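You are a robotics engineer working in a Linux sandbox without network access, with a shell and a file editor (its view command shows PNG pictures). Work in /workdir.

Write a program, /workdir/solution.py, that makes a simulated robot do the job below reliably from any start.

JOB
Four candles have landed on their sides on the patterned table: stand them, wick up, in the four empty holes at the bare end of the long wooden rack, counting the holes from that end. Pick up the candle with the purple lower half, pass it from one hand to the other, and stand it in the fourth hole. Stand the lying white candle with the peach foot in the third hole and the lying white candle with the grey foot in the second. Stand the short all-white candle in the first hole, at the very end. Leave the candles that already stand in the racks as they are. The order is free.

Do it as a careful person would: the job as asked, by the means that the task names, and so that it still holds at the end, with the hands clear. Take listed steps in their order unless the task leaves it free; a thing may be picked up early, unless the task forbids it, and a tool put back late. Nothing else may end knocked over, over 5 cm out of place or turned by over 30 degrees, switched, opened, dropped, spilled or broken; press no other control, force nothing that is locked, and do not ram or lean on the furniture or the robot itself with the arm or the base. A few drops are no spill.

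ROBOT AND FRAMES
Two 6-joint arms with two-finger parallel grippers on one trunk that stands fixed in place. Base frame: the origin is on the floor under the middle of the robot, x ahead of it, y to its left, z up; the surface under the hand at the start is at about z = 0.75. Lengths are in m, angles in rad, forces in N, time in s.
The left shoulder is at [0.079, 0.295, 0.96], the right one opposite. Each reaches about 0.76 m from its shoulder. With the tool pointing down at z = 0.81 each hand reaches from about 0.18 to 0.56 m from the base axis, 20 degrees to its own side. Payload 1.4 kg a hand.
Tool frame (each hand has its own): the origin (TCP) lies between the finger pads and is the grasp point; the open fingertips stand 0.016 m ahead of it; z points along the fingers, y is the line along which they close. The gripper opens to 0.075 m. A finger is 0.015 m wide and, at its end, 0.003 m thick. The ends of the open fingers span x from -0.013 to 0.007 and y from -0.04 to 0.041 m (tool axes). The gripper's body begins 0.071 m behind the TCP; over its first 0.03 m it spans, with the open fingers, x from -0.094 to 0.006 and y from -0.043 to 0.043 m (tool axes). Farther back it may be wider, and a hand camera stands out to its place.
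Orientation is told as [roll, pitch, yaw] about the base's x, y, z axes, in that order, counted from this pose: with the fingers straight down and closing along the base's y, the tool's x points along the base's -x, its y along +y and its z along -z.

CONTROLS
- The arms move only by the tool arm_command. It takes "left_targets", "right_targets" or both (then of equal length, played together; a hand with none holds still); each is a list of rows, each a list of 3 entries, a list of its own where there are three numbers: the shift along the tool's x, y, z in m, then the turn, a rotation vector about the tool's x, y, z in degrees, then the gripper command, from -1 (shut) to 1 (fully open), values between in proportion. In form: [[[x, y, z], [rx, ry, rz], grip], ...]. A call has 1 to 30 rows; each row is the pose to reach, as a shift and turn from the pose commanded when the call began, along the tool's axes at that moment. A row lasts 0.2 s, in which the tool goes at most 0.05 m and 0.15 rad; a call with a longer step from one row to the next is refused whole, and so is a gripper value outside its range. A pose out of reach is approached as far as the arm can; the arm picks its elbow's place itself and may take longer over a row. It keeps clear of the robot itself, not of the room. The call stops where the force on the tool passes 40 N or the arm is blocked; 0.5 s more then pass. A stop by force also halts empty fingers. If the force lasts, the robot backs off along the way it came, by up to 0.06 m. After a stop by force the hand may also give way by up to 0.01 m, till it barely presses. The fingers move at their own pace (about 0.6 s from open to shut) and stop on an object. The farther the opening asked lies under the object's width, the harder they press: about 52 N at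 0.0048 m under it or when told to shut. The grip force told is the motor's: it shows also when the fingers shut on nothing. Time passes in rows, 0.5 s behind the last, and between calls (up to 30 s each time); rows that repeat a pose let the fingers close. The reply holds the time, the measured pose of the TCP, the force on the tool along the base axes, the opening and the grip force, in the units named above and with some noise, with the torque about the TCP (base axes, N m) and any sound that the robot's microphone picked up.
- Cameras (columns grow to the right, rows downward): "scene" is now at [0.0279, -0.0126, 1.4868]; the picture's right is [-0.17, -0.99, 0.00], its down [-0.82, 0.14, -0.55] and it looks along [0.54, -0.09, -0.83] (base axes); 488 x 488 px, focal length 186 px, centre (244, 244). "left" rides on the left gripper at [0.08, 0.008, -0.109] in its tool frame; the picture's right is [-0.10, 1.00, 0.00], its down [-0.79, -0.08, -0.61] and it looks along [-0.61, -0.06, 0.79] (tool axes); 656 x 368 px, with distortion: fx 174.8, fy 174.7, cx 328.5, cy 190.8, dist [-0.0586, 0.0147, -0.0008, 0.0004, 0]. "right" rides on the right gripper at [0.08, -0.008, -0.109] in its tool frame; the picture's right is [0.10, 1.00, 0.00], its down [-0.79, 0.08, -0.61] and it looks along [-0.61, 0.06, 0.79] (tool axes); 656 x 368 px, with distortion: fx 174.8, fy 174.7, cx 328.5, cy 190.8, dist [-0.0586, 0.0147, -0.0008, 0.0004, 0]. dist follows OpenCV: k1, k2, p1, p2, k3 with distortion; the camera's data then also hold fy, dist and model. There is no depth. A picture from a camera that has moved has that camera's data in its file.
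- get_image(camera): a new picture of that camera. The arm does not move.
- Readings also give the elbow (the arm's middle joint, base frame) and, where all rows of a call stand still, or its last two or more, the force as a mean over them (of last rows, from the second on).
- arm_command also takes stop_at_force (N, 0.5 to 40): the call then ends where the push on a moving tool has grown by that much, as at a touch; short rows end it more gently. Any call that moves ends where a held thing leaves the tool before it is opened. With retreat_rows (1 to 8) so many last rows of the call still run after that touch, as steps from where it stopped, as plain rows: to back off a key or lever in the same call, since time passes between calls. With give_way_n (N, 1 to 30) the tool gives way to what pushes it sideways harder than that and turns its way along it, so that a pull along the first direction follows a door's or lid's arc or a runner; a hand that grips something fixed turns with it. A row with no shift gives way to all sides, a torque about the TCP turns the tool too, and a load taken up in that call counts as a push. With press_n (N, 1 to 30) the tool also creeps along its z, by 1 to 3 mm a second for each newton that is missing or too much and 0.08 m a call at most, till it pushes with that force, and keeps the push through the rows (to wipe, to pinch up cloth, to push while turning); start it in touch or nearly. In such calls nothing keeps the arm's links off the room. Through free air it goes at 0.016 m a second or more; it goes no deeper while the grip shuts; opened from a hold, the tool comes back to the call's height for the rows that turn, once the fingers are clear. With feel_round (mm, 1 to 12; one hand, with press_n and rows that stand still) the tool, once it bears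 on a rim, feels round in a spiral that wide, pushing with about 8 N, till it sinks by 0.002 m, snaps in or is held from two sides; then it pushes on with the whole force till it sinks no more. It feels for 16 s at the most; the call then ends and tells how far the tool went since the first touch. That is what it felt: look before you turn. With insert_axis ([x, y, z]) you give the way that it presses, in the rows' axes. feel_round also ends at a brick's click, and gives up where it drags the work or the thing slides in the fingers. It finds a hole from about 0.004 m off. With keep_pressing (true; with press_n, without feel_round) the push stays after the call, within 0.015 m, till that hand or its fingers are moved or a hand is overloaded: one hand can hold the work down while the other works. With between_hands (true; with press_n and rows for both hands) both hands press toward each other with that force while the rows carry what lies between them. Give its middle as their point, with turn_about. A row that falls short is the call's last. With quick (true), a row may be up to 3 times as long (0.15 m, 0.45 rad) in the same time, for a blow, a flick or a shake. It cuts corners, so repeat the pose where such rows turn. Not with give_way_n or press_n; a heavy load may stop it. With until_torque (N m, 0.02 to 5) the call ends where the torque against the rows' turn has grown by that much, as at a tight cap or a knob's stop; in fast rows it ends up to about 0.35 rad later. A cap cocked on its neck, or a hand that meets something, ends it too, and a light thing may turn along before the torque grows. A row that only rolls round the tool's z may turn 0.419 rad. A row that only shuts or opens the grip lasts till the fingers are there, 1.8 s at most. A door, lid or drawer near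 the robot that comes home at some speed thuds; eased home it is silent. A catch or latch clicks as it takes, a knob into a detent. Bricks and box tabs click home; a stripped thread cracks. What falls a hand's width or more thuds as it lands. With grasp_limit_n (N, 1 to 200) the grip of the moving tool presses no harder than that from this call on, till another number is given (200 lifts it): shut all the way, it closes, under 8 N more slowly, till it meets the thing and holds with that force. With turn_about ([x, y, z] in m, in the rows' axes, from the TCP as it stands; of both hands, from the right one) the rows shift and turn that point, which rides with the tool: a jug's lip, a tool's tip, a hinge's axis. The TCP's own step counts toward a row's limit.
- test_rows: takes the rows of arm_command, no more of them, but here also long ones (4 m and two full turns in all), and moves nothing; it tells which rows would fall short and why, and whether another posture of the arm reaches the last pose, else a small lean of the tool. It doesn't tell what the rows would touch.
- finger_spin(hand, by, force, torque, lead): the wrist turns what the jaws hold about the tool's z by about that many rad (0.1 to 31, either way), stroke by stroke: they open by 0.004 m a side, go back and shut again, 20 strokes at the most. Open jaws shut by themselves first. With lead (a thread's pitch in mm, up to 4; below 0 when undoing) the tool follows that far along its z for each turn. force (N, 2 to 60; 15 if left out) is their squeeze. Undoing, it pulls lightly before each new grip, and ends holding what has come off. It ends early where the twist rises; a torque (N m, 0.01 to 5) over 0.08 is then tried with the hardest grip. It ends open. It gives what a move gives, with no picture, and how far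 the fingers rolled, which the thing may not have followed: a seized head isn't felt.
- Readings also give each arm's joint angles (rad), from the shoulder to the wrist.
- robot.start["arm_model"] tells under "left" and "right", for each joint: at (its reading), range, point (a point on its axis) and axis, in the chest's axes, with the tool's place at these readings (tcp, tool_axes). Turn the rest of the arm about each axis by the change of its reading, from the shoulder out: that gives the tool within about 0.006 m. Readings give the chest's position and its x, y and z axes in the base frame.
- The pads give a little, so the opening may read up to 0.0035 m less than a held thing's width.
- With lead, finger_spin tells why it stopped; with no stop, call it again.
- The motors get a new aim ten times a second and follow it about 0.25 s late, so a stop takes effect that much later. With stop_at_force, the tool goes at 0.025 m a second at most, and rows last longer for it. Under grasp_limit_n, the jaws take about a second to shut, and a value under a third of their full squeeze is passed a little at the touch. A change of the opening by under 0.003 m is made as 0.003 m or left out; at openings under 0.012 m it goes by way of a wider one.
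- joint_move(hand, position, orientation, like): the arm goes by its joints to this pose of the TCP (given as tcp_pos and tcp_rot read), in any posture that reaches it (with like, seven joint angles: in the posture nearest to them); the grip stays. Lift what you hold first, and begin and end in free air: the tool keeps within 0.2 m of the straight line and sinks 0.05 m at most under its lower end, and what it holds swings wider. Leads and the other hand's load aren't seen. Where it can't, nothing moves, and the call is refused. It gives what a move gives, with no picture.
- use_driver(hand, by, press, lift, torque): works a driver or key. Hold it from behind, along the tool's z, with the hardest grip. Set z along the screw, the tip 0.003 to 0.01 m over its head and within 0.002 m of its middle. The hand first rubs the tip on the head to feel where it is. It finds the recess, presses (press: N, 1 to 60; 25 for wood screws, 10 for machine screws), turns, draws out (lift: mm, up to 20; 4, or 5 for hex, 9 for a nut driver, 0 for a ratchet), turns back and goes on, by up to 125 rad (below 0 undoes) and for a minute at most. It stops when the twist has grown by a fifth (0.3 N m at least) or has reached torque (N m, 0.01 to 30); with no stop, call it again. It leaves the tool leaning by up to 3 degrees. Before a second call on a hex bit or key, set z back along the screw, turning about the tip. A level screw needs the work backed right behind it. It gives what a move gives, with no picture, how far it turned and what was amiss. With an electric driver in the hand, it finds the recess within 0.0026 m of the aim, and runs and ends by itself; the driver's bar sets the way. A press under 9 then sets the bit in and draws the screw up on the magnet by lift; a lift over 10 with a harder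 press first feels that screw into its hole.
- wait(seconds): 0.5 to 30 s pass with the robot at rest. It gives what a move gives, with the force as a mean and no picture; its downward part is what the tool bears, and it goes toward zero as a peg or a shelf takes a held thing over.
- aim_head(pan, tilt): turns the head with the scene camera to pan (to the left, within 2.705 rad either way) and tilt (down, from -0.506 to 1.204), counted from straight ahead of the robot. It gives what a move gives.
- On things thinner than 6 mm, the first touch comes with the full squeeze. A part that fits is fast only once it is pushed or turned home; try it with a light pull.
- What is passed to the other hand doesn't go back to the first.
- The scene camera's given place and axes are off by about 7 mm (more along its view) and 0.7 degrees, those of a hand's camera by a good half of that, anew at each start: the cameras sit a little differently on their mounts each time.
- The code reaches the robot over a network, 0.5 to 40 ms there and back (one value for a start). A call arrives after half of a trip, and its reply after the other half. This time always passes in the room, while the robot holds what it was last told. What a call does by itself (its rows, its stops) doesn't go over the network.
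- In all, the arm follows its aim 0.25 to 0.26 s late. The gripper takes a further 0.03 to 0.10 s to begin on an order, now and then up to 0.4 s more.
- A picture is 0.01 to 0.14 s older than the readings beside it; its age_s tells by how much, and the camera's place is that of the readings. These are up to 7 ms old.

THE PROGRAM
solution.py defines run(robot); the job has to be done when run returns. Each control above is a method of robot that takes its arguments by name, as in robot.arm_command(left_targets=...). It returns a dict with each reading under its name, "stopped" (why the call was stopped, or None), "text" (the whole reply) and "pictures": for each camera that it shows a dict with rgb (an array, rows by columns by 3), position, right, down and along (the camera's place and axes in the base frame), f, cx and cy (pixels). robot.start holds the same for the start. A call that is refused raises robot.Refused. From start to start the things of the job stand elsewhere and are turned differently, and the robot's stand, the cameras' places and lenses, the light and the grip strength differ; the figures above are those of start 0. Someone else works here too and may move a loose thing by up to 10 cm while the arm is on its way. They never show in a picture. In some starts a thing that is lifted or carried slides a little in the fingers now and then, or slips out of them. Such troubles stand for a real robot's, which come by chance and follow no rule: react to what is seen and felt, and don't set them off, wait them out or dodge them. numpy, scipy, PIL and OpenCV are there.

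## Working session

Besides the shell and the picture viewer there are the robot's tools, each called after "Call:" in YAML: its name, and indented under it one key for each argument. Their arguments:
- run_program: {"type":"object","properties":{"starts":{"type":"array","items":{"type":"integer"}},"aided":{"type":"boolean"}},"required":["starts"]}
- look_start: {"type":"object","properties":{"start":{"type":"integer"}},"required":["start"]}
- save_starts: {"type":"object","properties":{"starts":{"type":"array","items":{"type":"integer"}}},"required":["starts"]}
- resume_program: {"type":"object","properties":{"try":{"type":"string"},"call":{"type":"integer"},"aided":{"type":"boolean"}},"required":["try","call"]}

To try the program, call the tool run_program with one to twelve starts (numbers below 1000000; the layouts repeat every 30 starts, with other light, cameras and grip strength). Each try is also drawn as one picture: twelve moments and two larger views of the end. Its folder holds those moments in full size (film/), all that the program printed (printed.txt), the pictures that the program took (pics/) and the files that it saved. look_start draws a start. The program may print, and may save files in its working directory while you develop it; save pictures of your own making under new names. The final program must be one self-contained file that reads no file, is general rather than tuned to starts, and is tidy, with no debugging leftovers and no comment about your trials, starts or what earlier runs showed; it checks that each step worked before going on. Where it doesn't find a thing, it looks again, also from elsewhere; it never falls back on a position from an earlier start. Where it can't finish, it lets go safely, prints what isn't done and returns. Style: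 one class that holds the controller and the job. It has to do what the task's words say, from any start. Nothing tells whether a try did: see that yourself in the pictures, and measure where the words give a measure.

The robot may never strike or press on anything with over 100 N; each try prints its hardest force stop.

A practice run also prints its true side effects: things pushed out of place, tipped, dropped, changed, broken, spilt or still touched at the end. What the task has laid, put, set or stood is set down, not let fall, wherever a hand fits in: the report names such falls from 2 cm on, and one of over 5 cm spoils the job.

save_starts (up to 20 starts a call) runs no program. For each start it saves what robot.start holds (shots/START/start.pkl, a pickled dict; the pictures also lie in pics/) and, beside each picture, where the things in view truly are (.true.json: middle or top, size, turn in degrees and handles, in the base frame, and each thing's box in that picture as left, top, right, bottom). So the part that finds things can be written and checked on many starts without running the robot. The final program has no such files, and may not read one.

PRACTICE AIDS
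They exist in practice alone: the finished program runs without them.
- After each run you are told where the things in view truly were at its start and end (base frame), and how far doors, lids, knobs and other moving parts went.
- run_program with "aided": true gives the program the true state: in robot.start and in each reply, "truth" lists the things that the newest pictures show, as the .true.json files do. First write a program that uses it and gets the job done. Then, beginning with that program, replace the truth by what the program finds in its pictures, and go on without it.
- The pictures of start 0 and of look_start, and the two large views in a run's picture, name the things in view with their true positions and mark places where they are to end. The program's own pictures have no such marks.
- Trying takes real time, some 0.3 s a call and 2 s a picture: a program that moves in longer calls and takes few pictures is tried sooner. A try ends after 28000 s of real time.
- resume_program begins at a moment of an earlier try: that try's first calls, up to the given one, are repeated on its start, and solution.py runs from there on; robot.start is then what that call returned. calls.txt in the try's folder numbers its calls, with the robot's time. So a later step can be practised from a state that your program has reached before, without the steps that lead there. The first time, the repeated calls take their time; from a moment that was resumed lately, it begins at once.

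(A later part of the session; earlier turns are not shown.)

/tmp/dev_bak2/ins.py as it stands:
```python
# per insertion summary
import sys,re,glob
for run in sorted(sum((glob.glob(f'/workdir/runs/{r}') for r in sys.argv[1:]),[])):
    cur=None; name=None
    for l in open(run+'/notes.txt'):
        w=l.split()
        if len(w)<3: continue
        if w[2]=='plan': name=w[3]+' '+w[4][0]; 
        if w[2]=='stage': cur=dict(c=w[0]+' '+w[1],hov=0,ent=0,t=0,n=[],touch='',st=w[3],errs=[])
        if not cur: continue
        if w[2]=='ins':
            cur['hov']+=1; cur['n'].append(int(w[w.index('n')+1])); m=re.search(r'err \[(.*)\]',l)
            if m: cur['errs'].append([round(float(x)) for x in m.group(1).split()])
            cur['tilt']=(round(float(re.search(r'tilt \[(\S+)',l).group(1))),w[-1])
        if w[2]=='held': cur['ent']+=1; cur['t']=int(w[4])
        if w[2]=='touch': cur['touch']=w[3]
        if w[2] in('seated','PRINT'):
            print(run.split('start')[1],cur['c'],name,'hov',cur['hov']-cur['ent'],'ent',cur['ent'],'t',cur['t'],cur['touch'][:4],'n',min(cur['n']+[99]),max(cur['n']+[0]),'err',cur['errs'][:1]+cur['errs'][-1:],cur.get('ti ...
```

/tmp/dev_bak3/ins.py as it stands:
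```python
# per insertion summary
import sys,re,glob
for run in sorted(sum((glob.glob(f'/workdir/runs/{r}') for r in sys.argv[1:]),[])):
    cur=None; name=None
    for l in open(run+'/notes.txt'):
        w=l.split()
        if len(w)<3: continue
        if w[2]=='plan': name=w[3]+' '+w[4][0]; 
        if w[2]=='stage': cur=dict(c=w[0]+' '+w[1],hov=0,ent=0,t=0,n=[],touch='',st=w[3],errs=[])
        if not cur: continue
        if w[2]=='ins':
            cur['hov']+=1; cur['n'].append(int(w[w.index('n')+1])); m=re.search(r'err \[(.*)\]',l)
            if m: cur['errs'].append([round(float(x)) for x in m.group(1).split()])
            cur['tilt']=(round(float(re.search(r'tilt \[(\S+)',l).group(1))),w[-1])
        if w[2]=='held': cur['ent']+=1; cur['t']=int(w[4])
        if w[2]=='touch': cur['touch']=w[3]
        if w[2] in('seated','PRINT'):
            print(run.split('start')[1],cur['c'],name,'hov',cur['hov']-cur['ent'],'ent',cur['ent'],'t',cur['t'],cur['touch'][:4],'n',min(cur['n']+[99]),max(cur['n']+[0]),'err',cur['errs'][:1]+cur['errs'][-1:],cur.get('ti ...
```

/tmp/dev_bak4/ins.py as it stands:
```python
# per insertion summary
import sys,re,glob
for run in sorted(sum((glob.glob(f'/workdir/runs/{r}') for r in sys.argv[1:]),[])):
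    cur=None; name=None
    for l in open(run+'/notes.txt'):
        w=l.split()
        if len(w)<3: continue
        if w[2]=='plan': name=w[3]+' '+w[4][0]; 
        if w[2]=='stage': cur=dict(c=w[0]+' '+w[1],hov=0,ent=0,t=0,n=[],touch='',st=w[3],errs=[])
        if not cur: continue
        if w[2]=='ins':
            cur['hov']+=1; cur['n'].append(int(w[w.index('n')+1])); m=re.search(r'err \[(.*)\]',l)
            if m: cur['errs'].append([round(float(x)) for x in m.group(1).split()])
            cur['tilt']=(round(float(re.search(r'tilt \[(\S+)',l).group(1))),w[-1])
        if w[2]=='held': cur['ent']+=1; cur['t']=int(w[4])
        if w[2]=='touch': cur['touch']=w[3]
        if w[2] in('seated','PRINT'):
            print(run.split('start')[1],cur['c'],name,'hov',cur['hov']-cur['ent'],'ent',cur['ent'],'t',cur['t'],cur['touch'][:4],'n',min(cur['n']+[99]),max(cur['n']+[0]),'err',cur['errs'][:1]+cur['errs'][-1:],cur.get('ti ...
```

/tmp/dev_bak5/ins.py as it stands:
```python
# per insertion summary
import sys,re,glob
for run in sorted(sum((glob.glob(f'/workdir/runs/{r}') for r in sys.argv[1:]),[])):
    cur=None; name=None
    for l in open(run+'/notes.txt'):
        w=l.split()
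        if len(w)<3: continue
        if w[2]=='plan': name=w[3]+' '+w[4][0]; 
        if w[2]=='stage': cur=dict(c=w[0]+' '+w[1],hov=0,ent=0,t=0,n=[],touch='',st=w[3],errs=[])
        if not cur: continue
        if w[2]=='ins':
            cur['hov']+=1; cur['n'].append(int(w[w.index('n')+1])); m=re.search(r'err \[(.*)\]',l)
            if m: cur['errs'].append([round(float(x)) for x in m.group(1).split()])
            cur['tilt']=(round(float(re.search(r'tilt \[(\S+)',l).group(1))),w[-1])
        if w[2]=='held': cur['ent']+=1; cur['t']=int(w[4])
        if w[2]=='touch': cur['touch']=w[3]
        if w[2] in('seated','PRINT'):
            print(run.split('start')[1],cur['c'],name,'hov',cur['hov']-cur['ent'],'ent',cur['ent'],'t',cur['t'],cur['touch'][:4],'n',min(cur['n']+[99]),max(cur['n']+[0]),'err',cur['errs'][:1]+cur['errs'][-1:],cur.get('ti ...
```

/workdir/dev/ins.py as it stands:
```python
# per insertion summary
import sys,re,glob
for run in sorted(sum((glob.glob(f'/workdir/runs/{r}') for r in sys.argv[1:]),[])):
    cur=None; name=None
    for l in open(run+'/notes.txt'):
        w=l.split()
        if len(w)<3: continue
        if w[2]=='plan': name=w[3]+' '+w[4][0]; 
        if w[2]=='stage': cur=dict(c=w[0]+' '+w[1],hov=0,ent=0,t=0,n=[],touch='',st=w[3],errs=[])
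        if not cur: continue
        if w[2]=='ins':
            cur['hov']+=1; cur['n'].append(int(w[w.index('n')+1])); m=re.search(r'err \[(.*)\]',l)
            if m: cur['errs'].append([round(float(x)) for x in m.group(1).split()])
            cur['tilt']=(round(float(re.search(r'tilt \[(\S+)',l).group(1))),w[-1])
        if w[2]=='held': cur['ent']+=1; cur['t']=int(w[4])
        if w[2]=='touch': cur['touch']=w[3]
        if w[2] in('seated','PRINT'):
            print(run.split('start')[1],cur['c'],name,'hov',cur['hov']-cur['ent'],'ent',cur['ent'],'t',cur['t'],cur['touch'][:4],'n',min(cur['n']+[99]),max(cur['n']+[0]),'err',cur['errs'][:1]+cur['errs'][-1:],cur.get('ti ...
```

Call:
run_program:
  starts: [120,121,122,123,124,305,1008,3019,5013,7776,9001,9992]
  aided: true

```text
start 120: the program ran to its end; ended at 359 s after 229 calls; force stops 0; side effects: none; picture: runs/026_start120/film.png
truly, at the start (base frame, m): lilac dipped candle middle [0.433, -0.1, 0.761], turned 90.0 degrees; third free rack hole top [0.532, 0.119, 0.773], turned 90.0 degrees; drying block middle [1.692, -1.002, 0.823], turned 11.0 degrees; peach dipped candle middle [0.398, 0.218, 0.761], turned 90.0 degrees; fourth free rack hole top [0.562, 0.069, 0.773], turned 90.0 degrees; grey dipped candle middle [0.399, 0.118, 0.761], turned 90.0 degrees; fifth free rack hole top [0.532, 0.019, 0.773], turned 90.0 degrees; short candle middle [0.407, 0.0, 0.761], turned 90.0 degrees; last free rack hole top [0.562, -0.031, 0.773], turned 90.0 degrees; dotted candle middle [0.525, 0.317, 0.875], turned 159.0 degrees; mint dipped candle middle [0.548, 0.281, 0.875], turned 161.0 degrees; gold dot candle middle [0.562, 0.169, 0.886], turned -150.0 degrees; copper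 painted candle middle [0.547, 0.347, 0.876], turned 160.0 degrees; cloud pattern candle middle [0.522, 0.389, 0.875], turned 157.0 degrees; end drying rack middle [0.548, 0.2, 0.773], turned 90.0 degrees; spotted candle middle [0.548, 0.414, 0.878], turned 159.0 degrees
truly, at the end (base frame, m): lilac dipped candle middle [0.533, 0.119, 0.886], turned -167.0 degrees; third free rack hole top [0.532, 0.119, 0.773], turned 90.0 degrees; drying block middle [1.692, -1.002, 0.823], turned 11.0 degrees; peach dipped candle middle [0.563, 0.068, 0.886], turned 115.0 degrees; fourth free rack hole top [0.562, 0.069, 0.773], turned 90.0 degrees; grey dipped candle middle [0.533, 0.019, 0.886], turned 89.0 degrees; fifth free rack hole top [0.532, 0.019, 0.773], turned 90.0 degrees; short candle middle [0.562, -0.032, 0.86], turned 154.0 degrees; last free rack hole top [0.563, -0.031, 0.773], turned 90.0 degrees; mobile phone middle [0.235, 0.518, 0.754], turned 92.0 degrees; paint brush middle [0.452, 0.566, 0.809], turned -43.0 degrees; plastic pot middle [0.444, 0.427, 0.775], turned 90.0 degrees; paint brush middle [0.447, 0.578, 0.804], turned -45.0 degrees; cloud pattern candle middle [0.522, 0.389, 0.875], turned 157.0 degrees; ribbed glass middle [0.365, 0.647, 0.806], turned 90.0 degrees; spotted candle middle [0.548, 0.414, 0.878], turned 159.0 degrees
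Setback: the left arm stopped short: stopped in row 5 (left hand): the held thing left the tool; the commanded pose is now the measured one
Setback: the rack isn't where it was

start 121: the program ran to its end; ended at 299 s after 214 calls; force stops 0; side effects: none; picture: runs/026_start121/film.png
truly, at the start (base frame, m): lilac dipped candle middle [0.383, -0.1, 0.761], turned 90.0 degrees; third free rack hole top [0.482, 0.118, 0.773], turned 90.0 degrees; drying block middle [1.577, -1.001, 0.823], turned -99.0 degrees; peach dipped candle middle [0.349, 0.217, 0.761], turned 90.0 degrees; fourth free rack hole top [0.512, 0.068, 0.773], turned 90.0 degrees; grey dipped candle middle [0.349, 0.117, 0.761], turned 90.0 degrees; fifth free rack hole top [0.482, 0.018, 0.773], turned 90.0 degrees; short candle middle [0.357, 0.0, 0.761], turned 90.0 degrees; last free rack hole top [0.512, -0.032, 0.773], turned 90.0 degrees; gold dot candle middle [0.512, 0.168, 0.886], turned -150.0 degrees; dotted candle middle [0.475, 0.317, 0.875], turned 159.0 degrees; mint dipped candle middle [0.499, 0.281, 0.875], turned 161.0 degrees; copper painted candle middle [0.497, 0.347, 0.876], turned 160.0 degrees; cloud pattern candle middle [0.472, 0.389, 0.875], turned 157.0 degrees; end drying rack middle [0.498, 0.2, 0.773], turned 90.0 degrees; spotted candle middle [0.498, 0.414, 0.878], turned 159.0 degrees
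truly, at the end (base frame, m): lilac dipped candle middle [0.483, 0.117, 0.886], turned -169.0 degrees; third free rack hole top [0.482, 0.118, 0.773], turned 90.0 degrees; drying block middle [1.577, -1.001, 0.823], turned -99.0 degrees; peach dipped candle middle [0.513, 0.069, 0.886], turned 114.0 degrees; fourth free rack hole top [0.512, 0.068, 0.773], turned 90.0 degrees; grey dipped candle middle [0.482, 0.018, 0.886], turned 91.0 degrees; fifth free rack hole top [0.482, 0.018, 0.773], turned 90.0 degrees; short candle middle [0.511, -0.032, 0.86], turned 117.0 degrees; last free rack hole top [0.512, -0.032, 0.773], turned 90.0 degrees; mobile phone middle [0.185, 0.518, 0.754], turned 92.0 degrees; plastic pot middle [0.394, 0.427, 0.775], turned 90.0 degrees; cloud pattern candle middle [0.472, 0.388, 0.875], turned 157.0 degrees; ribbed glass middle [0.315, 0.647, 0.806], turned 90.0 degrees; fir sprig candle middle [0.495, 0.503, 0.879], turned 156.0 degrees; spotted candle middle [0.498, 0.414, 0.878], turned 159.0 degrees; lavender candle middle [0.484, 0.594, 0.875], turned 154.0 degrees

start 122: the program ran to its end; ended at 258 s after 186 calls; force stops 0; side effects: none; picture: runs/026_start122/film.png
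truly, at the start (base frame, m): lilac dipped candle middle [0.383, -0.2, 0.761], turned 90.0 degrees; third free rack hole top [0.482, 0.018, 0.773], turned 90.0 degrees; drying block middle [1.539, -1.096, 0.823], turned -69.0 degrees; peach dipped candle middle [0.349, 0.117, 0.761], turned 90.0 degrees; fourth free rack hole top [0.512, -0.032, 0.773], turned 90.0 degrees; grey dipped candle middle [0.349, 0.017, 0.761], turned 90.0 degrees; fifth free rack hole top [0.482, -0.082, 0.773], turned 90.0 degrees; short candle middle [0.357, -0.1, 0.761], turned 90.0 degrees; last free rack hole top [0.512, -0.132, 0.773], turned 90.0 degrees; gold dot candle middle [0.512, 0.068, 0.886], turned -150.0 degrees; dotted candle middle [0.475, 0.217, 0.875], turned 159.0 degrees; mint dipped candle middle [0.499, 0.181, 0.875], turned 161.0 degrees; copper painted candle middle [0.497, 0.247, 0.876], turned 160.0 degrees; cloud pattern candle middle [0.472, 0.289, 0.875], turned 157.0 degrees; end drying rack middle [0.498, 0.1, 0.773], turned 90.0 degrees; spotted candle middle [0.498, 0.314, 0.878], turned 159.0 degrees
truly, at the end (base frame, m): lilac dipped candle middle [0.484, 0.018, 0.886], turned -167.0 degrees; third free rack hole top [0.483, 0.018, 0.773], turned 90.0 degrees; drying block middle [1.539, -1.096, 0.823], turned -69.0 degrees; peach dipped candle middle [0.514, -0.032, 0.886], turned 94.0 degrees; fourth free rack hole top [0.514, -0.031, 0.773], turned 90.0 degrees; grey dipped candle middle [0.484, -0.082, 0.886], turned 89.0 degrees; fifth free rack hole top [0.484, -0.082, 0.773], turned 90.0 degrees; short candle middle [0.515, -0.131, 0.86], turned 116.0 degrees; last free rack hole top [0.514, -0.131, 0.773], turned 90.0 degrees;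 paint brush middle [0.402, 0.466, 0.809], turned -43.0 degrees; paint brush middle [0.397, 0.478, 0.804], turned -45.0 degrees; ribbed glass middle [0.315, 0.547, 0.806], turned 90.0 degrees; mobile phone middle [0.185, 0.418, 0.754], turned 92.0 degrees; lavender candle middle [0.484, 0.494, 0.875], turned 154.0 degrees; fir sprig candle middle [0.495, 0.403, 0.879], turned 156.0 degrees; holly candle middle [0.505, 0.459, 0.876], turned 156.0 degrees
Setback: the left arm stopped short: stopped in row 3 (left hand): the held thing left the tool; the commanded pose is now the measured one

start 123: the program ran to its end; ended at 294 s after 196 calls; force stops 0; side effects: none; picture: runs/026_start123/film.png
truly, at the start (base frame, m): lilac dipped candle middle [0.433, -0.2, 0.761], turned 90.0 degrees; third free rack hole top [0.532, 0.018, 0.773], turned 90.0 degrees; drying block middle [1.751, -1.1, 0.823], turned -9.0 degrees; peach dipped candle middle [0.399, 0.117, 0.761], turned 90.0 degrees; fourth free rack hole top [0.562, -0.032, 0.773], turned 90.0 degrees; grey dipped candle middle [0.399, 0.017, 0.761], turned 90.0 degrees; fifth free rack hole top [0.532, -0.082, 0.773], turned 90.0 degrees; short candle middle [0.407, -0.1, 0.761], turned 90.0 degrees; last free rack hole top [0.562, -0.132, 0.773], turned 90.0 degrees; dotted candle middle [0.525, 0.217, 0.875], turned 159.0 degrees; mint dipped candle middle [0.549, 0.181, 0.875], turned 161.0 degrees; gold dot candle middle [0.562, 0.068, 0.886], turned -150.0 degrees; copper painted candle middle [0.547, 0.247, 0.876], turned 160.0 degrees; cloud pattern candle middle [0.522, 0.289, 0.875], turned 157.0 degrees; end drying rack middle [0.548, 0.1, 0.773], turned 90.0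 degrees; plastic pot middle [0.444, 0.327, 0.775], turned 90.0 degrees
truly, at the end (base frame, m): lilac dipped candle middle [0.533, 0.019, 0.886], turned -171.0 degrees; third free rack hole top [0.532, 0.018, 0.773], turned 90.0 degrees; drying block middle [1.751, -1.1, 0.823], turned -9.0 degrees; peach dipped candle middle [0.563, -0.032, 0.886], turned 66.0 degrees; fourth free rack hole top [0.562, -0.032, 0.773], turned 90.0 degrees; grey dipped candle middle [0.532, -0.081, 0.886], turned 81.0 degrees; fifth free rack hole top [0.532, -0.082, 0.773], turned 90.0 degrees; short candle middle [0.562, -0.133, 0.86], turned 36.0 degrees; last free rack hole top [0.563, -0.132, 0.773], turned 90.0 degrees; mobile phone middle [0.235, 0.418, 0.754], turned 92.0 degrees; ribbed glass middle [0.365, 0.547, 0.806], turned 90.0 degrees; floral napkin middle [0.313, 0.612, 0.75], its own corners [[0.267, 0.67, 0.75], [0.273, 0.551, 0.75], [0.358, 0.554, 0.75], [0.352, 0.674, 0.75]], 100% lying open; ribbed glass middle [0.45, 0.584, 0.806], turned 90.0 degrees; brush pot middle [0.47, 0.493, 0.775], turned 90.0 degrees; lavender candle middle [0.534, 0.494, 0.875], turned 154.0 degrees; plastic pot middle [0.444, 0.327, 0.775], turned 90.0 degrees
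Setback: the candle isn't where it was

start 124: the program ran to its end; ended at 227 s after 171 calls; force stops 0; side effects: none; picture: runs/026_start124/film.png
truly, at the start (base frame, m): lilac dipped candle middle [0.383, -0.15, 0.761], turned 90.0 degrees; third free rack hole top [0.482, 0.069, 0.773], turned 90.0 degrees; drying block middle [1.587, -1.064, 0.823], turned 86.0 degrees; peach dipped candle middle [0.348, 0.168, 0.761], turned 90.0 degrees; fourth free rack hole top [0.512, 0.019, 0.773], turned 90.0 degrees; grey dipped candle middle [0.349, 0.068, 0.761], turned 90.0 degrees; fifth free rack hole top [0.482, -0.031, 0.773], turned 90.0 degrees; short candle middle [0.357, -0.05, 0.761], turned 90.0 degrees; last free rack hole top [0.512, -0.081, 0.773], turned 90.0 degrees; gold dot candle middle [0.512, 0.119, 0.886], turned -150.0 degrees; dotted candle middle [0.475, 0.267, 0.875], turned 159.0 degrees; mint dipped candle middle [0.498, 0.231, 0.875], turned 161.0 degrees; copper painted candle middle [0.497, 0.297, 0.876], turned 160.0 degrees; end drying rack middle [0.498, 0.15, 0.773], turned 90.0 degrees; cloud pattern candle middle [0.472, 0.339, 0.875], turned 157.0 degrees; spotted candle middle [0.498, 0.364, 0.878], turned 159.0 degrees
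truly, at the end (base frame, m): lilac dipped candle middle [0.483, 0.068, 0.886], turned -170.0 degrees; third free rack hole top [0.482, 0.069, 0.773], turned 90.0 degrees; drying block middle [1.587, -1.064, 0.823], turned 86.0 degrees; peach dipped candle middle [0.513, 0.018, 0.886], turned 101.0 degrees; fourth free rack hole top [0.512, 0.019, 0.773], turned 90.0 degrees; grey dipped candle middle [0.483, -0.031, 0.886], turned 88.0 degrees; fifth free rack hole top [0.482, -0.031, 0.773], turned 90.0 degrees; short candle middle [0.513, -0.082, 0.86], turned 112.0 degrees; last free rack hole top [0.512, -0.081, 0.773], turned 90.0 degrees; paint brush middle [0.402, 0.516, 0.809], turned -43.0 degrees; paint brush middle [0.397, 0.528, 0.804], turned -45.0 degrees; mobile phone middle [0.185, 0.468, 0.754], turned 92.0 degrees; ribbed glass middle [0.315, 0.597, 0.806], turned 90.0 degrees; plastic pot middle [0.394, 0.377, 0.775], turned 90.0 degrees; fir sprig candle middle [0.495, 0.454, 0.879], turned 156.0 degrees; cloud pattern candle middle [0.472, 0.339, 0.875], turned 157.0 degrees

start 305: the program ran to its end; ended at 247 s after 179 calls; force stops 0; side effects: none; picture: runs/026_start305/film.png
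truly, at the start (base frame, m): lilac dipped candle middle [0.383, -0.2, 0.761], turned 90.0 degrees; third free rack hole top [0.482, 0.018, 0.773], turned 90.0 degrees; drying block middle [1.694, -1.1, 0.823], turned -102.0 degrees; peach dipped candle middle [0.349, 0.117, 0.761], turned 90.0 degrees; fourth free rack hole top [0.512, -0.032, 0.773], turned 90.0 degrees; grey dipped candle middle [0.349, 0.017, 0.761], turned 90.0 degrees; fifth free rack hole top [0.482, -0.082, 0.773], turned 90.0 degrees; short candle middle [0.357, -0.1, 0.761], turned 90.0 degrees; last free rack hole top [0.512, -0.132, 0.773], turned 90.0 degrees; gold dot candle middle [0.512, 0.068, 0.886], turned -150.0 degrees; dotted candle middle [0.475, 0.217, 0.875], turned 159.0 degrees; mint dipped candle middle [0.499, 0.181, 0.875], turned 161.0 degrees; end drying rack middle [0.498, 0.1, 0.773], turned 90.0 degrees; copper painted candle middle [0.497, 0.247, 0.876], turned 160.0 degrees; cloud pattern candle middle [0.472, 0.289, 0.875], turned 157.0 degrees; plastic pot middle [0.394, 0.327, 0.775], turned 90.0 degrees
truly, at the end (base frame, m): lilac dipped candle middle [0.483, 0.019, 0.886], turned -168.0 degrees; third free rack hole top [0.482, 0.018, 0.773], turned 90.0 degrees; drying block middle [1.694, -1.1, 0.823], turned -102.0 degrees; peach dipped candle middle [0.512, -0.033, 0.886], turned 100.0 degrees; fourth free rack hole top [0.512, -0.032, 0.773], turned 90.0 degrees; grey dipped candle middle [0.483, -0.081, 0.886], turned -115.0 degrees; fifth free rack hole top [0.483, -0.082, 0.773], turned 90.0 degrees; short candle middle [0.513, -0.131, 0.86], turned 115.0 degrees; last free rack hole top [0.513, -0.132, 0.773], turned 90.0 degrees; paint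 brush middle [0.402, 0.466, 0.809], turned -43.0 degrees; paint brush middle [0.397, 0.478, 0.804], turned -45.0 degrees; ribbed glass middle [0.315, 0.547, 0.806], turned 90.0 degrees; lavender candle middle [0.484, 0.494, 0.875], turned 154.0 degrees; mobile phone middle [0.185, 0.418, 0.754], turned 92.0 degrees; fir sprig candle middle [0.495, 0.403, 0.879], turned 156.0 degrees; holly candle middle [0.505, 0.459, 0.876], turned 156.0 degrees
Setback: the candle isn't where it was

start 1008: the program ran to its end; ended at 242 s after 173 calls; force stops 0; side effects: none; picture: runs/026_start1008/film.png
truly, at the start (base frame, m): lilac dipped candle middle [0.383, -0.15, 0.761], turned 90.0 degrees; third free rack hole top [0.482, 0.068, 0.773], turned 90.0 degrees; drying block middle [1.554, -1.066, 0.823], turned -130.0 degrees; peach dipped candle middle [0.349, 0.167, 0.761], turned 90.0 degrees; fourth free rack hole top [0.512, 0.018, 0.773], turned 90.0 degrees; grey dipped candle middle [0.349, 0.067, 0.761], turned 90.0 degrees; fifth free rack hole top [0.482, -0.032, 0.773], turned 90.0 degrees; short candle middle [0.357, -0.05, 0.761], turned 90.0 degrees; last free rack hole top [0.512, -0.082, 0.773], turned 90.0 degrees; gold dot candle middle [0.512, 0.118, 0.886], turned -150.0 degrees; mint dipped candle middle [0.499, 0.231, 0.875], turned 161.0 degrees; dotted candle middle [0.475, 0.267, 0.875], turned 159.0 degrees; copper painted candle middle [0.497, 0.297, 0.876], turned 160.0 degrees; end drying rack middle [0.498, 0.15, 0.773], turned 90.0 degrees; cloud pattern candle middle [0.472, 0.339, 0.875], turned 157.0 degrees; spotted candle middle [0.498, 0.364, 0.878], turned 159.0 degrees
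truly, at the end (base frame, m): lilac dipped candle middle [0.483, 0.068, 0.886], turned 85.0 degrees; third free rack hole top [0.482, 0.068, 0.773], turned 90.0 degrees; drying block middle [1.554, -1.066, 0.823], turned -130.0 degrees; peach dipped candle middle [0.513, 0.019, 0.886], turned 98.0 degrees; fourth free rack hole top [0.512, 0.018, 0.773], turned 90.0 degrees; grey dipped candle middle [0.483, -0.031, 0.886], turned 87.0 degrees; fifth free rack hole top [0.483, -0.032, 0.773], turned 90.0 degrees; short candle middle [0.513, -0.081, 0.86], turned 113.0 degrees; last free rack hole top [0.513, -0.082, 0.773], turned 90.0 degrees; mobile phone middle [0.185, 0.468, 0.754], turned 92.0 degrees; ribbed glass middle [0.315, 0.597, 0.806], turned 90.0 degrees; plastic pot middle [0.394, 0.377, 0.775], turned 90.0 degrees; cloud pattern candle middle [0.472, 0.338, 0.875], turned 157.0 degrees; fir sprig candle middle [0.495, 0.453, 0.879], turned 156.0 degrees; spotted candle middle [0.498, 0.364, 0.878], turned 159.0 degrees; lavender candle middle [0.484, 0.544, 0.875], turned 154.0 degrees
Setback: the candle isn't where it was

start 3019: the program ran to its end; ended at 227 s after 168 calls; force stops 0; side effects: none; picture: runs/026_start3019/film.png
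truly, at the start (base frame, m): lilac dipped candle middle [0.383, -0.15, 0.761], turned 90.0 degrees; third free rack hole top [0.482, 0.068, 0.773], turned 90.0 degrees; drying block middle [1.672, -1.05, 0.823], turned 57.0 degrees; peach dipped candle middle [0.349, 0.167, 0.761], turned 90.0 degrees; fourth free rack hole top [0.512, 0.018, 0.773], turned 90.0 degrees; grey dipped candle middle [0.349, 0.067, 0.761], turned 90.0 degrees; fifth free rack hole top [0.482, -0.032, 0.773], turned 90.0 degrees; short candle middle [0.357, -0.05, 0.761], turned 90.0 degrees; last free rack hole top [0.512, -0.082, 0.773], turned 90.0 degrees; dotted candle middle [0.475, 0.267, 0.875], turned 159.0 degrees; mint dipped candle middle [0.499, 0.231, 0.875], turned 161.0 degrees; gold dot candle middle [0.512, 0.118, 0.886], turned -150.0 degrees; copper painted candle middle [0.497, 0.297, 0.876], turned 160.0 degrees; cloud pattern candle middle [0.472, 0.339, 0.875], turned 157.0 degrees; end drying rack middle [0.498, 0.15, 0.773], turned 90.0 degrees; spotted candle middle [0.498, 0.364, 0.878], turned 159.0 degrees
truly, at the end (base frame, m): lilac dipped candle middle [0.484, 0.069, 0.886], turned -170.0 degrees; third free rack hole top [0.483, 0.068, 0.773], turned 90.0 degrees; drying block middle [1.672, -1.05, 0.823], turned 57.0 degrees; peach dipped candle middle [0.514, 0.019, 0.886], turned 96.0 degrees; fourth free rack hole top [0.513, 0.019, 0.773], turned 90.0 degrees; grey dipped candle middle [0.483, -0.031, 0.886], turned 113.0 degrees; fifth free rack hole top [0.484, -0.032, 0.773], turned 90.0 degrees; short candle middle [0.515, -0.081, 0.86], turned 113.0 degrees; last free rack hole top [0.514, -0.081, 0.773], turned 90.0 degrees; mobile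 phone middle [0.185, 0.468, 0.754], turned 92.0 degrees; ribbed glass middle [0.315, 0.597, 0.806], turned 90.0 degrees; plastic pot middle [0.394, 0.377, 0.775], turned 90.0 degrees; cloud pattern candle middle [0.472, 0.338, 0.875], turned 157.0 degrees; fir sprig candle middle [0.495, 0.453, 0.879], turned 156.0 degrees; spotted candle middle [0.498, 0.364, 0.878], turned 159.0 degrees; lavender candle middle [0.484, 0.544, 0.875], turned 154.0 degrees

start 5013: the program ran to its end; ended at 228 s after 182 calls; force stops 0; side effects: none; picture: runs/026_start5013/film.png
truly, at the start (base frame, m): lilac dipped candle middle [0.433, -0.2, 0.761], turned 90.0 degrees; third free rack hole top [0.532, 0.018, 0.773], turned 90.0 degrees; drying block middle [1.751, -1.1, 0.823], turned -9.0 degrees; peach dipped candle middle [0.399, 0.117, 0.761], turned 90.0 degrees; fourth free rack hole top [0.562, -0.032, 0.773], turned 90.0 degrees; grey dipped candle middle [0.399, 0.017, 0.761], turned 90.0 degrees; fifth free rack hole top [0.532, -0.082, 0.773], turned 90.0 degrees; short candle middle [0.407, -0.1, 0.761], turned 90.0 degrees; last free rack hole top [0.562, -0.132, 0.773], turned 90.0 degrees; gold dot candle middle [0.562, 0.068, 0.886], turned -150.0 degrees; dotted candle middle [0.525, 0.217, 0.875], turned 159.0 degrees; mint dipped candle middle [0.549, 0.181, 0.875], turned 161.0 degrees; end drying rack middle [0.548, 0.1, 0.773], turned 90.0 degrees; copper painted candle middle [0.547, 0.247, 0.876], turned 160.0 degrees; cloud pattern candle middle [0.522, 0.289, 0.875], turned 157.0 degrees; plastic pot middle [0.444, 0.327, 0.775], turned 90.0 degrees
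truly, at the end (base frame, m): lilac dipped candle middle [0.534, 0.018, 0.886], turned -171.0 degrees; third free rack hole top [0.534, 0.018, 0.773], turned 90.0 degrees; drying block middle [1.751, -1.1, 0.823], turned -9.0 degrees; peach dipped candle middle [0.565, -0.032, 0.886], turned 101.0 degrees; fourth free rack hole top [0.564, -0.032, 0.773], turned 90.0 degrees; grey dipped candle middle [0.534, -0.082, 0.886], turned 87.0 degrees; fifth free rack hole top [0.535, -0.082, 0.773], turned 90.0 degrees; short candle middle [0.565, -0.133, 0.86], turned 109.0 degrees; last free rack hole top [0.565, -0.132, 0.773], turned 90.0 degrees; ribbed glass middle [0.365, 0.547, 0.806], turned 90.0 degrees; mobile phone middle [0.235, 0.418, 0.754], turned 92.0 degrees; floral napkin middle [0.313, 0.612, 0.75], its own corners [[0.267, 0.67, 0.75], [0.273, 0.551, 0.75], [0.358, 0.554, 0.75], [0.352, 0.674, 0.75]], 100% lying open; ribbed glass middle [0.45, 0.584, 0.806], turned 90.0 degrees; lavender candle middle [0.534, 0.494, 0.875], turned 154.0 degrees; brush pot middle [0.47, 0.493, 0.775], turned 90.0 degrees; holly candle middle [0.555, 0.459, 0.876], turned 156.0 degrees

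start 7776: the program ran to its end; ended at 253 s after 213 calls; force stops 0; side effects: none; picture: runs/026_start7776/film.png
truly, at the start (base frame, m): lilac dipped candle middle [0.383, -0.15, 0.761], turned 90.0 degrees; third free rack hole top [0.482, 0.069, 0.773], turned 90.0 degrees; drying block middle [1.648, -1.05, 0.823], turned -176.0 degrees; peach dipped candle middle [0.348, 0.168, 0.761], turned 90.0 degrees; fourth free rack hole top [0.512, 0.019, 0.773], turned 90.0 degrees; grey dipped candle middle [0.349, 0.068, 0.761], turned 90.0 degrees; fifth free rack hole top [0.482, -0.031, 0.773], turned 90.0 degrees; short candle middle [0.357, -0.05, 0.761], turned 90.0 degrees; last free rack hole top [0.512, -0.081, 0.773], turned 90.0 degrees; gold dot candle middle [0.512, 0.119, 0.886], turned -150.0 degrees; mint dipped candle middle [0.498, 0.231, 0.875], turned 161.0 degrees; dotted candle middle [0.475, 0.267, 0.875], turned 159.0 degrees; end drying rack middle [0.498, 0.15, 0.773], turned 90.0 degrees; copper painted candle middle [0.497, 0.297, 0.876], turned 160.0 degrees; cloud pattern candle middle [0.472, 0.339, 0.875], turned 157.0 degrees; spotted candle middle [0.498, 0.364, 0.878], turned 159.0 degrees
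truly, at the end (base frame, m): lilac dipped candle middle [0.481, 0.068, 0.886], turned -170.0 degrees; third free rack hole top [0.481, 0.068, 0.773], turned 90.0 degrees; drying block middle [1.648, -1.05, 0.823], turned -176.0 degrees; peach dipped candle middle [0.511, 0.019, 0.886], turned 96.0 degrees; fourth free rack hole top [0.51, 0.018, 0.773], turned 90.0 degrees; grey dipped candle middle [0.48, -0.031, 0.886], turned 88.0 degrees; fifth free rack hole top [0.48, -0.032, 0.773], turned 90.0 degrees; short candle middle [0.509, -0.083, 0.86], turned 121.0 degrees; last free rack hole top [0.51, -0.082, 0.773], turned 90.0 degrees; paint brush middle [0.402, 0.516, 0.809], turned -43.0 degrees; paint brush middle [0.397, 0.528, 0.804], turned -45.0 degrees; ribbed glass middle [0.315, 0.597, 0.806], turned 90.0 degrees; mobile phone middle [0.185, 0.468, 0.754], turned 92.0 degrees; lavender candle middle [0.484, 0.544, 0.875], turned 154.0 degrees; fir sprig candle middle [0.495, 0.454, 0.879], turned 156.0 degrees; plastic pot middle [0.394, 0.377, 0.775], turned 90.0 degrees

start 9001: the program ran to its end; ended at 297 s after 187 calls; force stops 0; side effects: none; picture: runs/026_start9001/film.png
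truly, at the start (base frame, m): lilac dipped candle middle [0.383, -0.1, 0.761], turned 90.0 degrees; third free rack hole top [0.482, 0.118, 0.773], turned 90.0 degrees; drying block middle [1.577, -1.001, 0.823], turned -99.0 degrees; peach dipped candle middle [0.349, 0.217, 0.761], turned 90.0 degrees; fourth free rack hole top [0.512, 0.068, 0.773], turned 90.0 degrees; grey dipped candle middle [0.349, 0.117, 0.761], turned 90.0 degrees; fifth free rack hole top [0.482, 0.018, 0.773], turned 90.0 degrees; short candle middle [0.357, 0.0, 0.761], turned 90.0 degrees; last free rack hole top [0.512, -0.032, 0.773], turned 90.0 degrees; gold dot candle middle [0.512, 0.168, 0.886], turned -150.0 degrees; dotted candle middle [0.475, 0.317, 0.875], turned 159.0 degrees; mint dipped candle middle [0.499, 0.281, 0.875], turned 161.0 degrees; copper painted candle middle [0.497, 0.347, 0.876], turned 160.0 degrees; end drying rack middle [0.498, 0.2, 0.773], turned 90.0 degrees; cloud pattern candle middle [0.472, 0.389, 0.875], turned 157.0 degrees; spotted candle middle [0.498, 0.414, 0.878], turned 159.0 degrees
truly, at the end (base frame, m): lilac dipped candle middle [0.483, 0.119, 0.886], turned -172.0 degrees; third free rack hole top [0.482, 0.118, 0.773], turned 90.0 degrees; drying block middle [1.577, -1.001, 0.823], turned -99.0 degrees; peach dipped candle middle [0.513, 0.069, 0.886], turned 113.0 degrees; fourth free rack hole top [0.512, 0.068, 0.773], turned 90.0 degrees; grey dipped candle middle [0.483, 0.018, 0.886], turned 90.0 degrees; fifth free rack hole top [0.482, 0.018, 0.773], turned 90.0 degrees; short candle middle [0.512, -0.031, 0.86], turned 90.0 degrees; last free rack hole top [0.512, -0.032, 0.773], turned 90.0 degrees; mobile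 phone middle [0.185, 0.518, 0.754], turned 92.0 degrees; cloud pattern candle middle [0.472, 0.389, 0.875], turned 157.0 degrees; plastic pot middle [0.394, 0.427, 0.775], turned 90.0 degrees; spotted candle middle [0.498, 0.414, 0.878], turned 159.0 degrees; fir sprig candle middle [0.495, 0.503, 0.879], turned 156.0 degrees; ribbed glass middle [0.315, 0.647, 0.806], turned 90.0 degrees; dotted candle middle [0.475, 0.317, 0.875], turned 159.0 degrees

start 9992: the program ran to its end; ended at 349 s after 291 calls; force stops 0; side effects: none; picture: runs/026_start9992/film.png
truly, at the start (base frame, m): lilac dipped candle middle [0.383, -0.2, 0.761], turned 90.0 degrees; third free rack hole top [0.482, 0.018, 0.773], turned 90.0 degrees; drying block middle [1.539, -1.096, 0.823], turned -69.0 degrees; peach dipped candle middle [0.349, 0.117, 0.761], turned 90.0 degrees; fourth free rack hole top [0.512, -0.032, 0.773], turned 90.0 degrees; grey dipped candle middle [0.349, 0.017, 0.761], turned 90.0 degrees; fifth free rack hole top [0.482, -0.082, 0.773], turned 90.0 degrees; short candle middle [0.357, -0.1, 0.761], turned 90.0 degrees; last free rack hole top [0.512, -0.132, 0.773], turned 90.0 degrees; dotted candle middle [0.475, 0.217, 0.875], turned 159.0 degrees; mint dipped candle middle [0.499, 0.181, 0.875], turned 161.0 degrees; gold dot candle middle [0.512, 0.068, 0.886], turned -150.0 degrees; copper painted candle middle [0.497, 0.247, 0.876], turned 160.0 degrees; cloud pattern candle middle [0.472, 0.289, 0.875], turned 157.0 degrees; end drying rack middle [0.498, 0.1, 0.773], turned 90.0 degrees; spotted candle middle [0.498, 0.314, 0.878], turned 159.0 degrees
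truly, at the end (base frame, m): lilac dipped candle middle [0.484, 0.019, 0.886], turned 179.0 degrees; third free rack hole top [0.483, 0.018, 0.773], turned 90.0 degrees; drying block middle [1.539, -1.096, 0.823], turned -69.0 degrees; peach dipped candle middle [0.514, -0.031, 0.886], turned 98.0 degrees; fourth free rack hole top [0.513, -0.031, 0.773], turned 90.0 degrees; grey dipped candle middle [0.484, -0.082, 0.886], turned 90.0 degrees; fifth free rack hole top [0.484, -0.082, 0.773], turned 90.0 degrees; short candle middle [0.515, -0.131, 0.86], turned 159.0 degrees; last free rack hole top [0.514, -0.131, 0.773], turned 90.0 degrees; paint brush middle [0.402, 0.466, 0.809], turned -43.0 degrees; ribbed glass middle [0.315, 0.547, 0.806], turned 90.0 degrees; paint brush middle [0.397, 0.478, 0.804], turned -45.0 degrees; mobile phone middle [0.185, 0.418, 0.754], turned 92.0 degrees; lavender candle middle [0.484, 0.494, 0.875], turned 154.0 degrees; fir sprig candle middle [0.495, 0.403, 0.879], turned 156.0 degrees; holly candle middle [0.505, 0.459, 0.876], turned 156.0 degrees
Setback: the candle isn't where it was
Setback: the candle doesn't go into its hole
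```

```bash
cd /workdir; ls; ls dev; python dev/ins.py '026*' 2>&1 | tail -60
```

```text
dev
pics
runs
shots
solution.py
start0
v
base.py
build.py
c.py
crop.py
e.py
ed.py
i.sh
ins.py
kin.py
lib.py
loc0.py
m_scene.py
mont.py
moved.py
mv.py
n.sh
order.py
p1_vision.py
p2_rack.py
p3_plan.py
p4_job.py
rackmove.py
scramble.py
shim.py
short.py
side.py
summ.py
t_a.py
t_c.py
t_cl.py
t_d.py
t_f.py
t_f2.py
t_hand.py
t_j.py
t_lying.py
t_m.py
t_o.py
t_p.py
t_r.py
t_r2.py
t_r3.py
t_rack.py
t_s.py
t_st.py
t_w.py
tilt.py
vis0.py
zoom.py
1008 c18 p5 short r hov 3 ent 7 t 0  n 99 117463 err [[0, -1, -1], [-1, -1, 0]] (6, '7') [-0.6 0.1 -22.6] 0.000
1008 c53 p20 peach l hov 3 ent 7 t 0  n 99 52262 err [[1, 1, -1], [0, 1, 0]] (7, '7') [-0.4 -1.1 -23.2] -0.002
1008 c88 p35 grey l hov 2 ent 8 t 0  n 99 33201 err [[0, 0, 0], [-1, 0, 0]] (6, '6') [-1.3 -0.7 -23.5] 0.002
1008 c147 p59 purple r hov 2 ent 9 t 0  n 99 23203 err [[-2, -1, 2], [-2, -1, 1]] (6, '7') [-0.6 -1.5 -23.1] 0.000
120 c32 p9 short l hov 1 ent 0 t 0  n 99 23104 err [[4, 2, -2], [4, 2, -2]] (9, '8') Setback: the rack isn't where it was
120 c56 p17 short r hov 3 ent 9 t 0  n 99 114388 err [[1, 0, 0], [1, 2, -1]] (5, '5') [0.7 2.3 -24.6] 0.005
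120 c112 p39 peach r hov 2 ent 8 t 0  n 99 68270 err [[1, 0, 2], [-1, -1, 0]] (6, '6') [-0.6 -0.2 -22.8] -0.001
120 c148 p54 grey l hov 2 ent 10 t 0  n 99 36214 err [[-3, 0, -1], [-1, 0, 0]] (6, '6') [-0.3 -1.1 -23.3] 0.004
120 c201 p76 purple r hov 3 ent 9 t 0  n 99 25167 err [[-1, 0, -1], [0, -1, 0]] (6, '6') [0.5 -1.5 -24.0] 0.001
121 c22 p6 short r hov 6 ent 17 t 3 -10. n 99 114448 err [[-2, 0, 0], [-8, -2, 3]] (6, '6') [-7.9 -1.5 -21.6] 0.004
121 c99 p39 peach r hov 3 ent 10 t 0  n 99 69280 err [[1, -1, 0], [1, 0, -1]] (6, '6') [0.6 1.5 -22.5] -0.001
121 c141 p57 grey l hov 4 ent 6 t 0  n 99 25171 err [[-1, 0, 0], [0, 0, 0]] (6, '6') [-0.3 -1.4 -23.4] -0.001
121 c190 p77 purple r hov 2 ent 8 t 0  n 99 41264 err [[-1, -1, 1], [0, -2, 1]] (7, '6') [0.2 -2.1 -24.3] 0.001
122 c18 p5 short r hov 5 ent 8 t 0  n 99 118502 err [[-2, 0, 0], [-1, -1, 0]] (7, '8') [0.8 -0.8 -22.3] -0.003
122 c59 p23 peach l hov 3 ent 8 t 0  n 99 51246 err [[0, 0, 0], [0, 0, 0]] (6, '6') [-1.0 -0.3 -23.3] 0.000
122 c110 p43 grey l hov 3 ent 7 t 0  n 99 39234 err [[-2, -1, 1], [-2, 0, 0]] (7, '8') [-0.6 -0.0 -23.0] -0.000
122 c160 p63 purple r hov 3 ent 8 t 0  n 99 24189 err [[0, -2, 1], [0, -1, 1]] (6, '6') [-1.8 -1.0 -23.5] 0.001
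123 c26 p8 short r hov 5 ent 6 t 0  n 99 113411 err [[2, -1, -2], [2, 0, -2]] (6, '6') [2.0 2.4 -24.3] 0.004
123 c65 p25 peach l hov 5 ent 8 t 0  n 99 48257 err [[0, -2, 0], [-1, -2, 0]] (7, '7') [1.0 -1.8 -23.5] -0.005
123 c123 p48 grey r hov 3 ent 8 t 0  n 99 71317 err [[-1, -1, 0], [0, 0, -1]] (7, '6') [0.2 1.1 -23.9] 0.001
123 c174 p69 purple r hov 3 ent 6 t 0  n 99 24191 err [[-1, 0, 1], [-2, -1, 0]] (7, '7') [-1.1 -2.2 -23.3] 0.000
124 c18 p5 short r hov 3 ent 7 t 0  n 99 119486 err [[-1, -1, 1], [-1, -1, -1]] (6, '6') [-1.6 -0.8 -24.0] 0.000
124 c53 p20 peach l hov 2 ent 9 t 0  n 99 47212 err [[1, -1, 1], [-1, 1, 0]] (5, '5') [-0.3 -1.0 -23.5] -0.001
124 c90 p36 grey l hov 6 ent 7 t 0  n 99 31183 err [[-2, 1, 0], [0, 2, 0]] (6, '6') [-0.0 -0.0 -24.1] 0.004
124 c145 p59 purple r hov 2 ent 9 t 0  n 99 12173 err [[0, 1, 0], [-1, 0, 1]] (7, '7') [-0.9 -1.5 -23.7] -0.001
3019 c18 p5 short r hov 3 ent 9 t 0  n 99 117470 err [[-1, -1, 0], [-2, -2, 2]] (7, '7') [0.1 -0.4 -21.5] -0.001
3019 c57 p22 peach l hov 2 ent 9 t 0  n 99 62301 err [[-1, 1, 0], [0, 1, -1]] (6, '6') [-1.1 -1.5 -23.7] 0.002
3019 c95 p38 grey r hov 2 ent 8 t 0  n 99 72338 err [[-4, -1, 1], [-2, -2, 1]] (7, '9') [0.4 0.9 -23.1] 0.001
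3019 c144 p58 purple r hov 2 ent 8 t 0  n 99 36253 err [[-2, -2, 2], [-2, -2, 0]] (6, '6') [-1.9 -0.6 -23.3] 0.000
305 c18 p5 short r hov 2 ent 10 t 0  n 99 118496 err [[-1, -1, 0], [-1, -1, 0]] (6, '7') [0.0 -0.2 -23.4] 0.002
305 c57 p22 peach l hov 3 ent 9 t 0  n 99 53221 err [[1, 0, 0], [-1, 0, 0]] (6, '6') [-0.4 -1.1 -23.8] 0.002
305 c104 p42 grey r hov 3 ent 8 t 0  n 99 72331 err [[0, -1, 0], [1, 0, -1]] (7, '7') [-0.4 1.0 -24.3] -0.002
305 c155 p63 purple r hov 3 ent 7 t 0  n 99 25190 err [[-1, -1, 0], [-1, -1, 1]] (6, '6') [-1.1 -2.5 -24.0] 0.002
5013 c18 p5 short r hov 4 ent 7 t 0  n 99 119463 err [[-1, -1, 1], [0, 0, -1]] (6, '6') [-0.1 0.4 -24.9] 0.001
5013 c55 p21 peach l hov 3 ent 6 t 0  n 99 49212 err [[-1, 0, 0], [-2, 0, 1]] (6, '7') [-0.5 -2.1 -20.0] -0.000
5013 c89 p35 grey l hov 2 ent 18 t 8 -4.2 n 99 33199 err [[-5, 1, 0], [-8, 1, 2]] (6, '10') [-0.3 -0.5 -21.2] 0.002
5013 c158 p65 purple r hov 3 ent 7 t 0  n 99 24192 err [[0, 0, 1], [-1, 0, 0]] (6, '6') [-0.8 -2.8 -23.8] 0.002
7776 c18 p5 short r hov 4 ent 20 t 11 -1.2 n 99 118464 err [[-1, 0, 0], [0, 1, -2]] (5, '5') [-0.7 0.9 -24.5] 0.003
7776 c80 p34 peach l hov 6 ent 11 t 0  n 99 46235 err [[-2, 1, 0], [0, 0, 0]] (6, '6') [0.4 -0.6 -24.3] 0.000
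7776 c129 p56 grey l hov 3 ent 10 t 0  n 99 24192 err [[2, 2, -1], [1, 1, 0]] (6, '7') [1.2 -1.1 -21.0] 0.001
7776 c189 p80 purple r hov 3 ent 7 t 0  n 99 19177 err [[2, 0, 0], [1, -1, 0]] (7, '7') [0.4 -2.7 -24.0] -0.001
9001 c22 p6 short l hov 4 ent 7 t 0  n 99 59232 err [[-2, 0, 0], [-1, 0, 0]] (6, '7') [-0.5 -0.7 -23.3] 0.003
9001 c76 p27 peach r hov 3 ent 7 t 0  n 99 64245 err [[2, 0, 0], [0, 0, -1]] (6, '6') [-0.3 1.7 -23.3] -0.002
9001 c112 p42 grey l hov 3 ent 8 t 0  n 99 35219 err [[-3, 0, 1], [0, 0, 1]] (6, '6') [0.2 -2.1 -24.3] 0.000
9001 c163 p63 purple r hov 3 ent 7 t 0  n 99 24184 err [[1, -1, 1], [0, -2, 0]] (6, '5') [-1.0 -1.9 -23.9] -0.000
9992 c29 p9 short r hov 3 ent 6 t 0  n 99 113437 err [[-1, 0, 1], [-1, -2, 2]] (6, '5') [-2.6 -2.2 -22.1] 0.002
9992 c62 p23 peach l hov 3 ent 6 t 0  n 99 52266 err [[-2, 1, 0], [-2, 0, 0]] (6, '7') [-1.9 -0.3 -23.9] -0.001
9992 c95 p37 grey l hov 3 ent 9 t 0  n 99 26177 err [[0, 0, -1], [0, 0, 0]] (6, '6') [-0.6 -0.3 -24.2] 0.002
9992 c149 p59 purple r hov 3 ent 48 t 42 1.81 n 99 32228 err [[1, -1, 1], [3, -1, 0]] (3, '2') Setback: the candle doesn't go into its hole
9992 c267 p116 purple l hov 3 ent 7 t 0  n 99 36241 err [[0, 0, 1], [-1, -1, 0]] (6, '6') [-1.3 -0.5 -23.6] 0.002
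```

```bash
cd /workdir; ls runs | tail -14; cd dev; cat n.sh; cat i.sh; d=$(ls -d ../runs/026*9992*); echo $d; ls $d; wc $d/printed.txt; cat $d/printed.txt | head -30
```

```text
025_start106
025_start63
026_start1008
026_start120
026_start121
026_start122
026_start123
026_start124
026_start3019
026_start305
026_start5013
026_start7776
026_start9001
026_start9992
# n.sh RUN pattern [from to]
f=$(ls -d /workdir/runs/$1 | tail -1)/notes.txt
awk -v a=${3:-0} -v b=${4:-99999} '{c=substr($1,2)+0} c>=a && c<=b' $f | grep -E "$2" | cut -c1-170
sh /workdir/dev/n.sh $1 'ins|held|touch' $2 $3 | tr -d '[]' | awk '/ins/{s=sprintf("%.1f %.1f %.1f t%.0f/%s n%s l%s e%.0f,%.0f,%.0f",$4,$5,$6,$8,$19,$11,$13,$15,$16,$17); if(!h)print s} /held/{h=1; printf "%s h%.0f %s\n",s,$4,$5} /touch/{print}' | paste - - 
../runs/026_start9992
calls.txt
film
film.png
log.pkl
moves.pkl
notes.txt
pics
printed.txt
solution.py
 2 15 84 ../runs/026_start9992/printed.txt
Setback: the candle isn't where it was
Setback: the candle doesn't go into its hole
```

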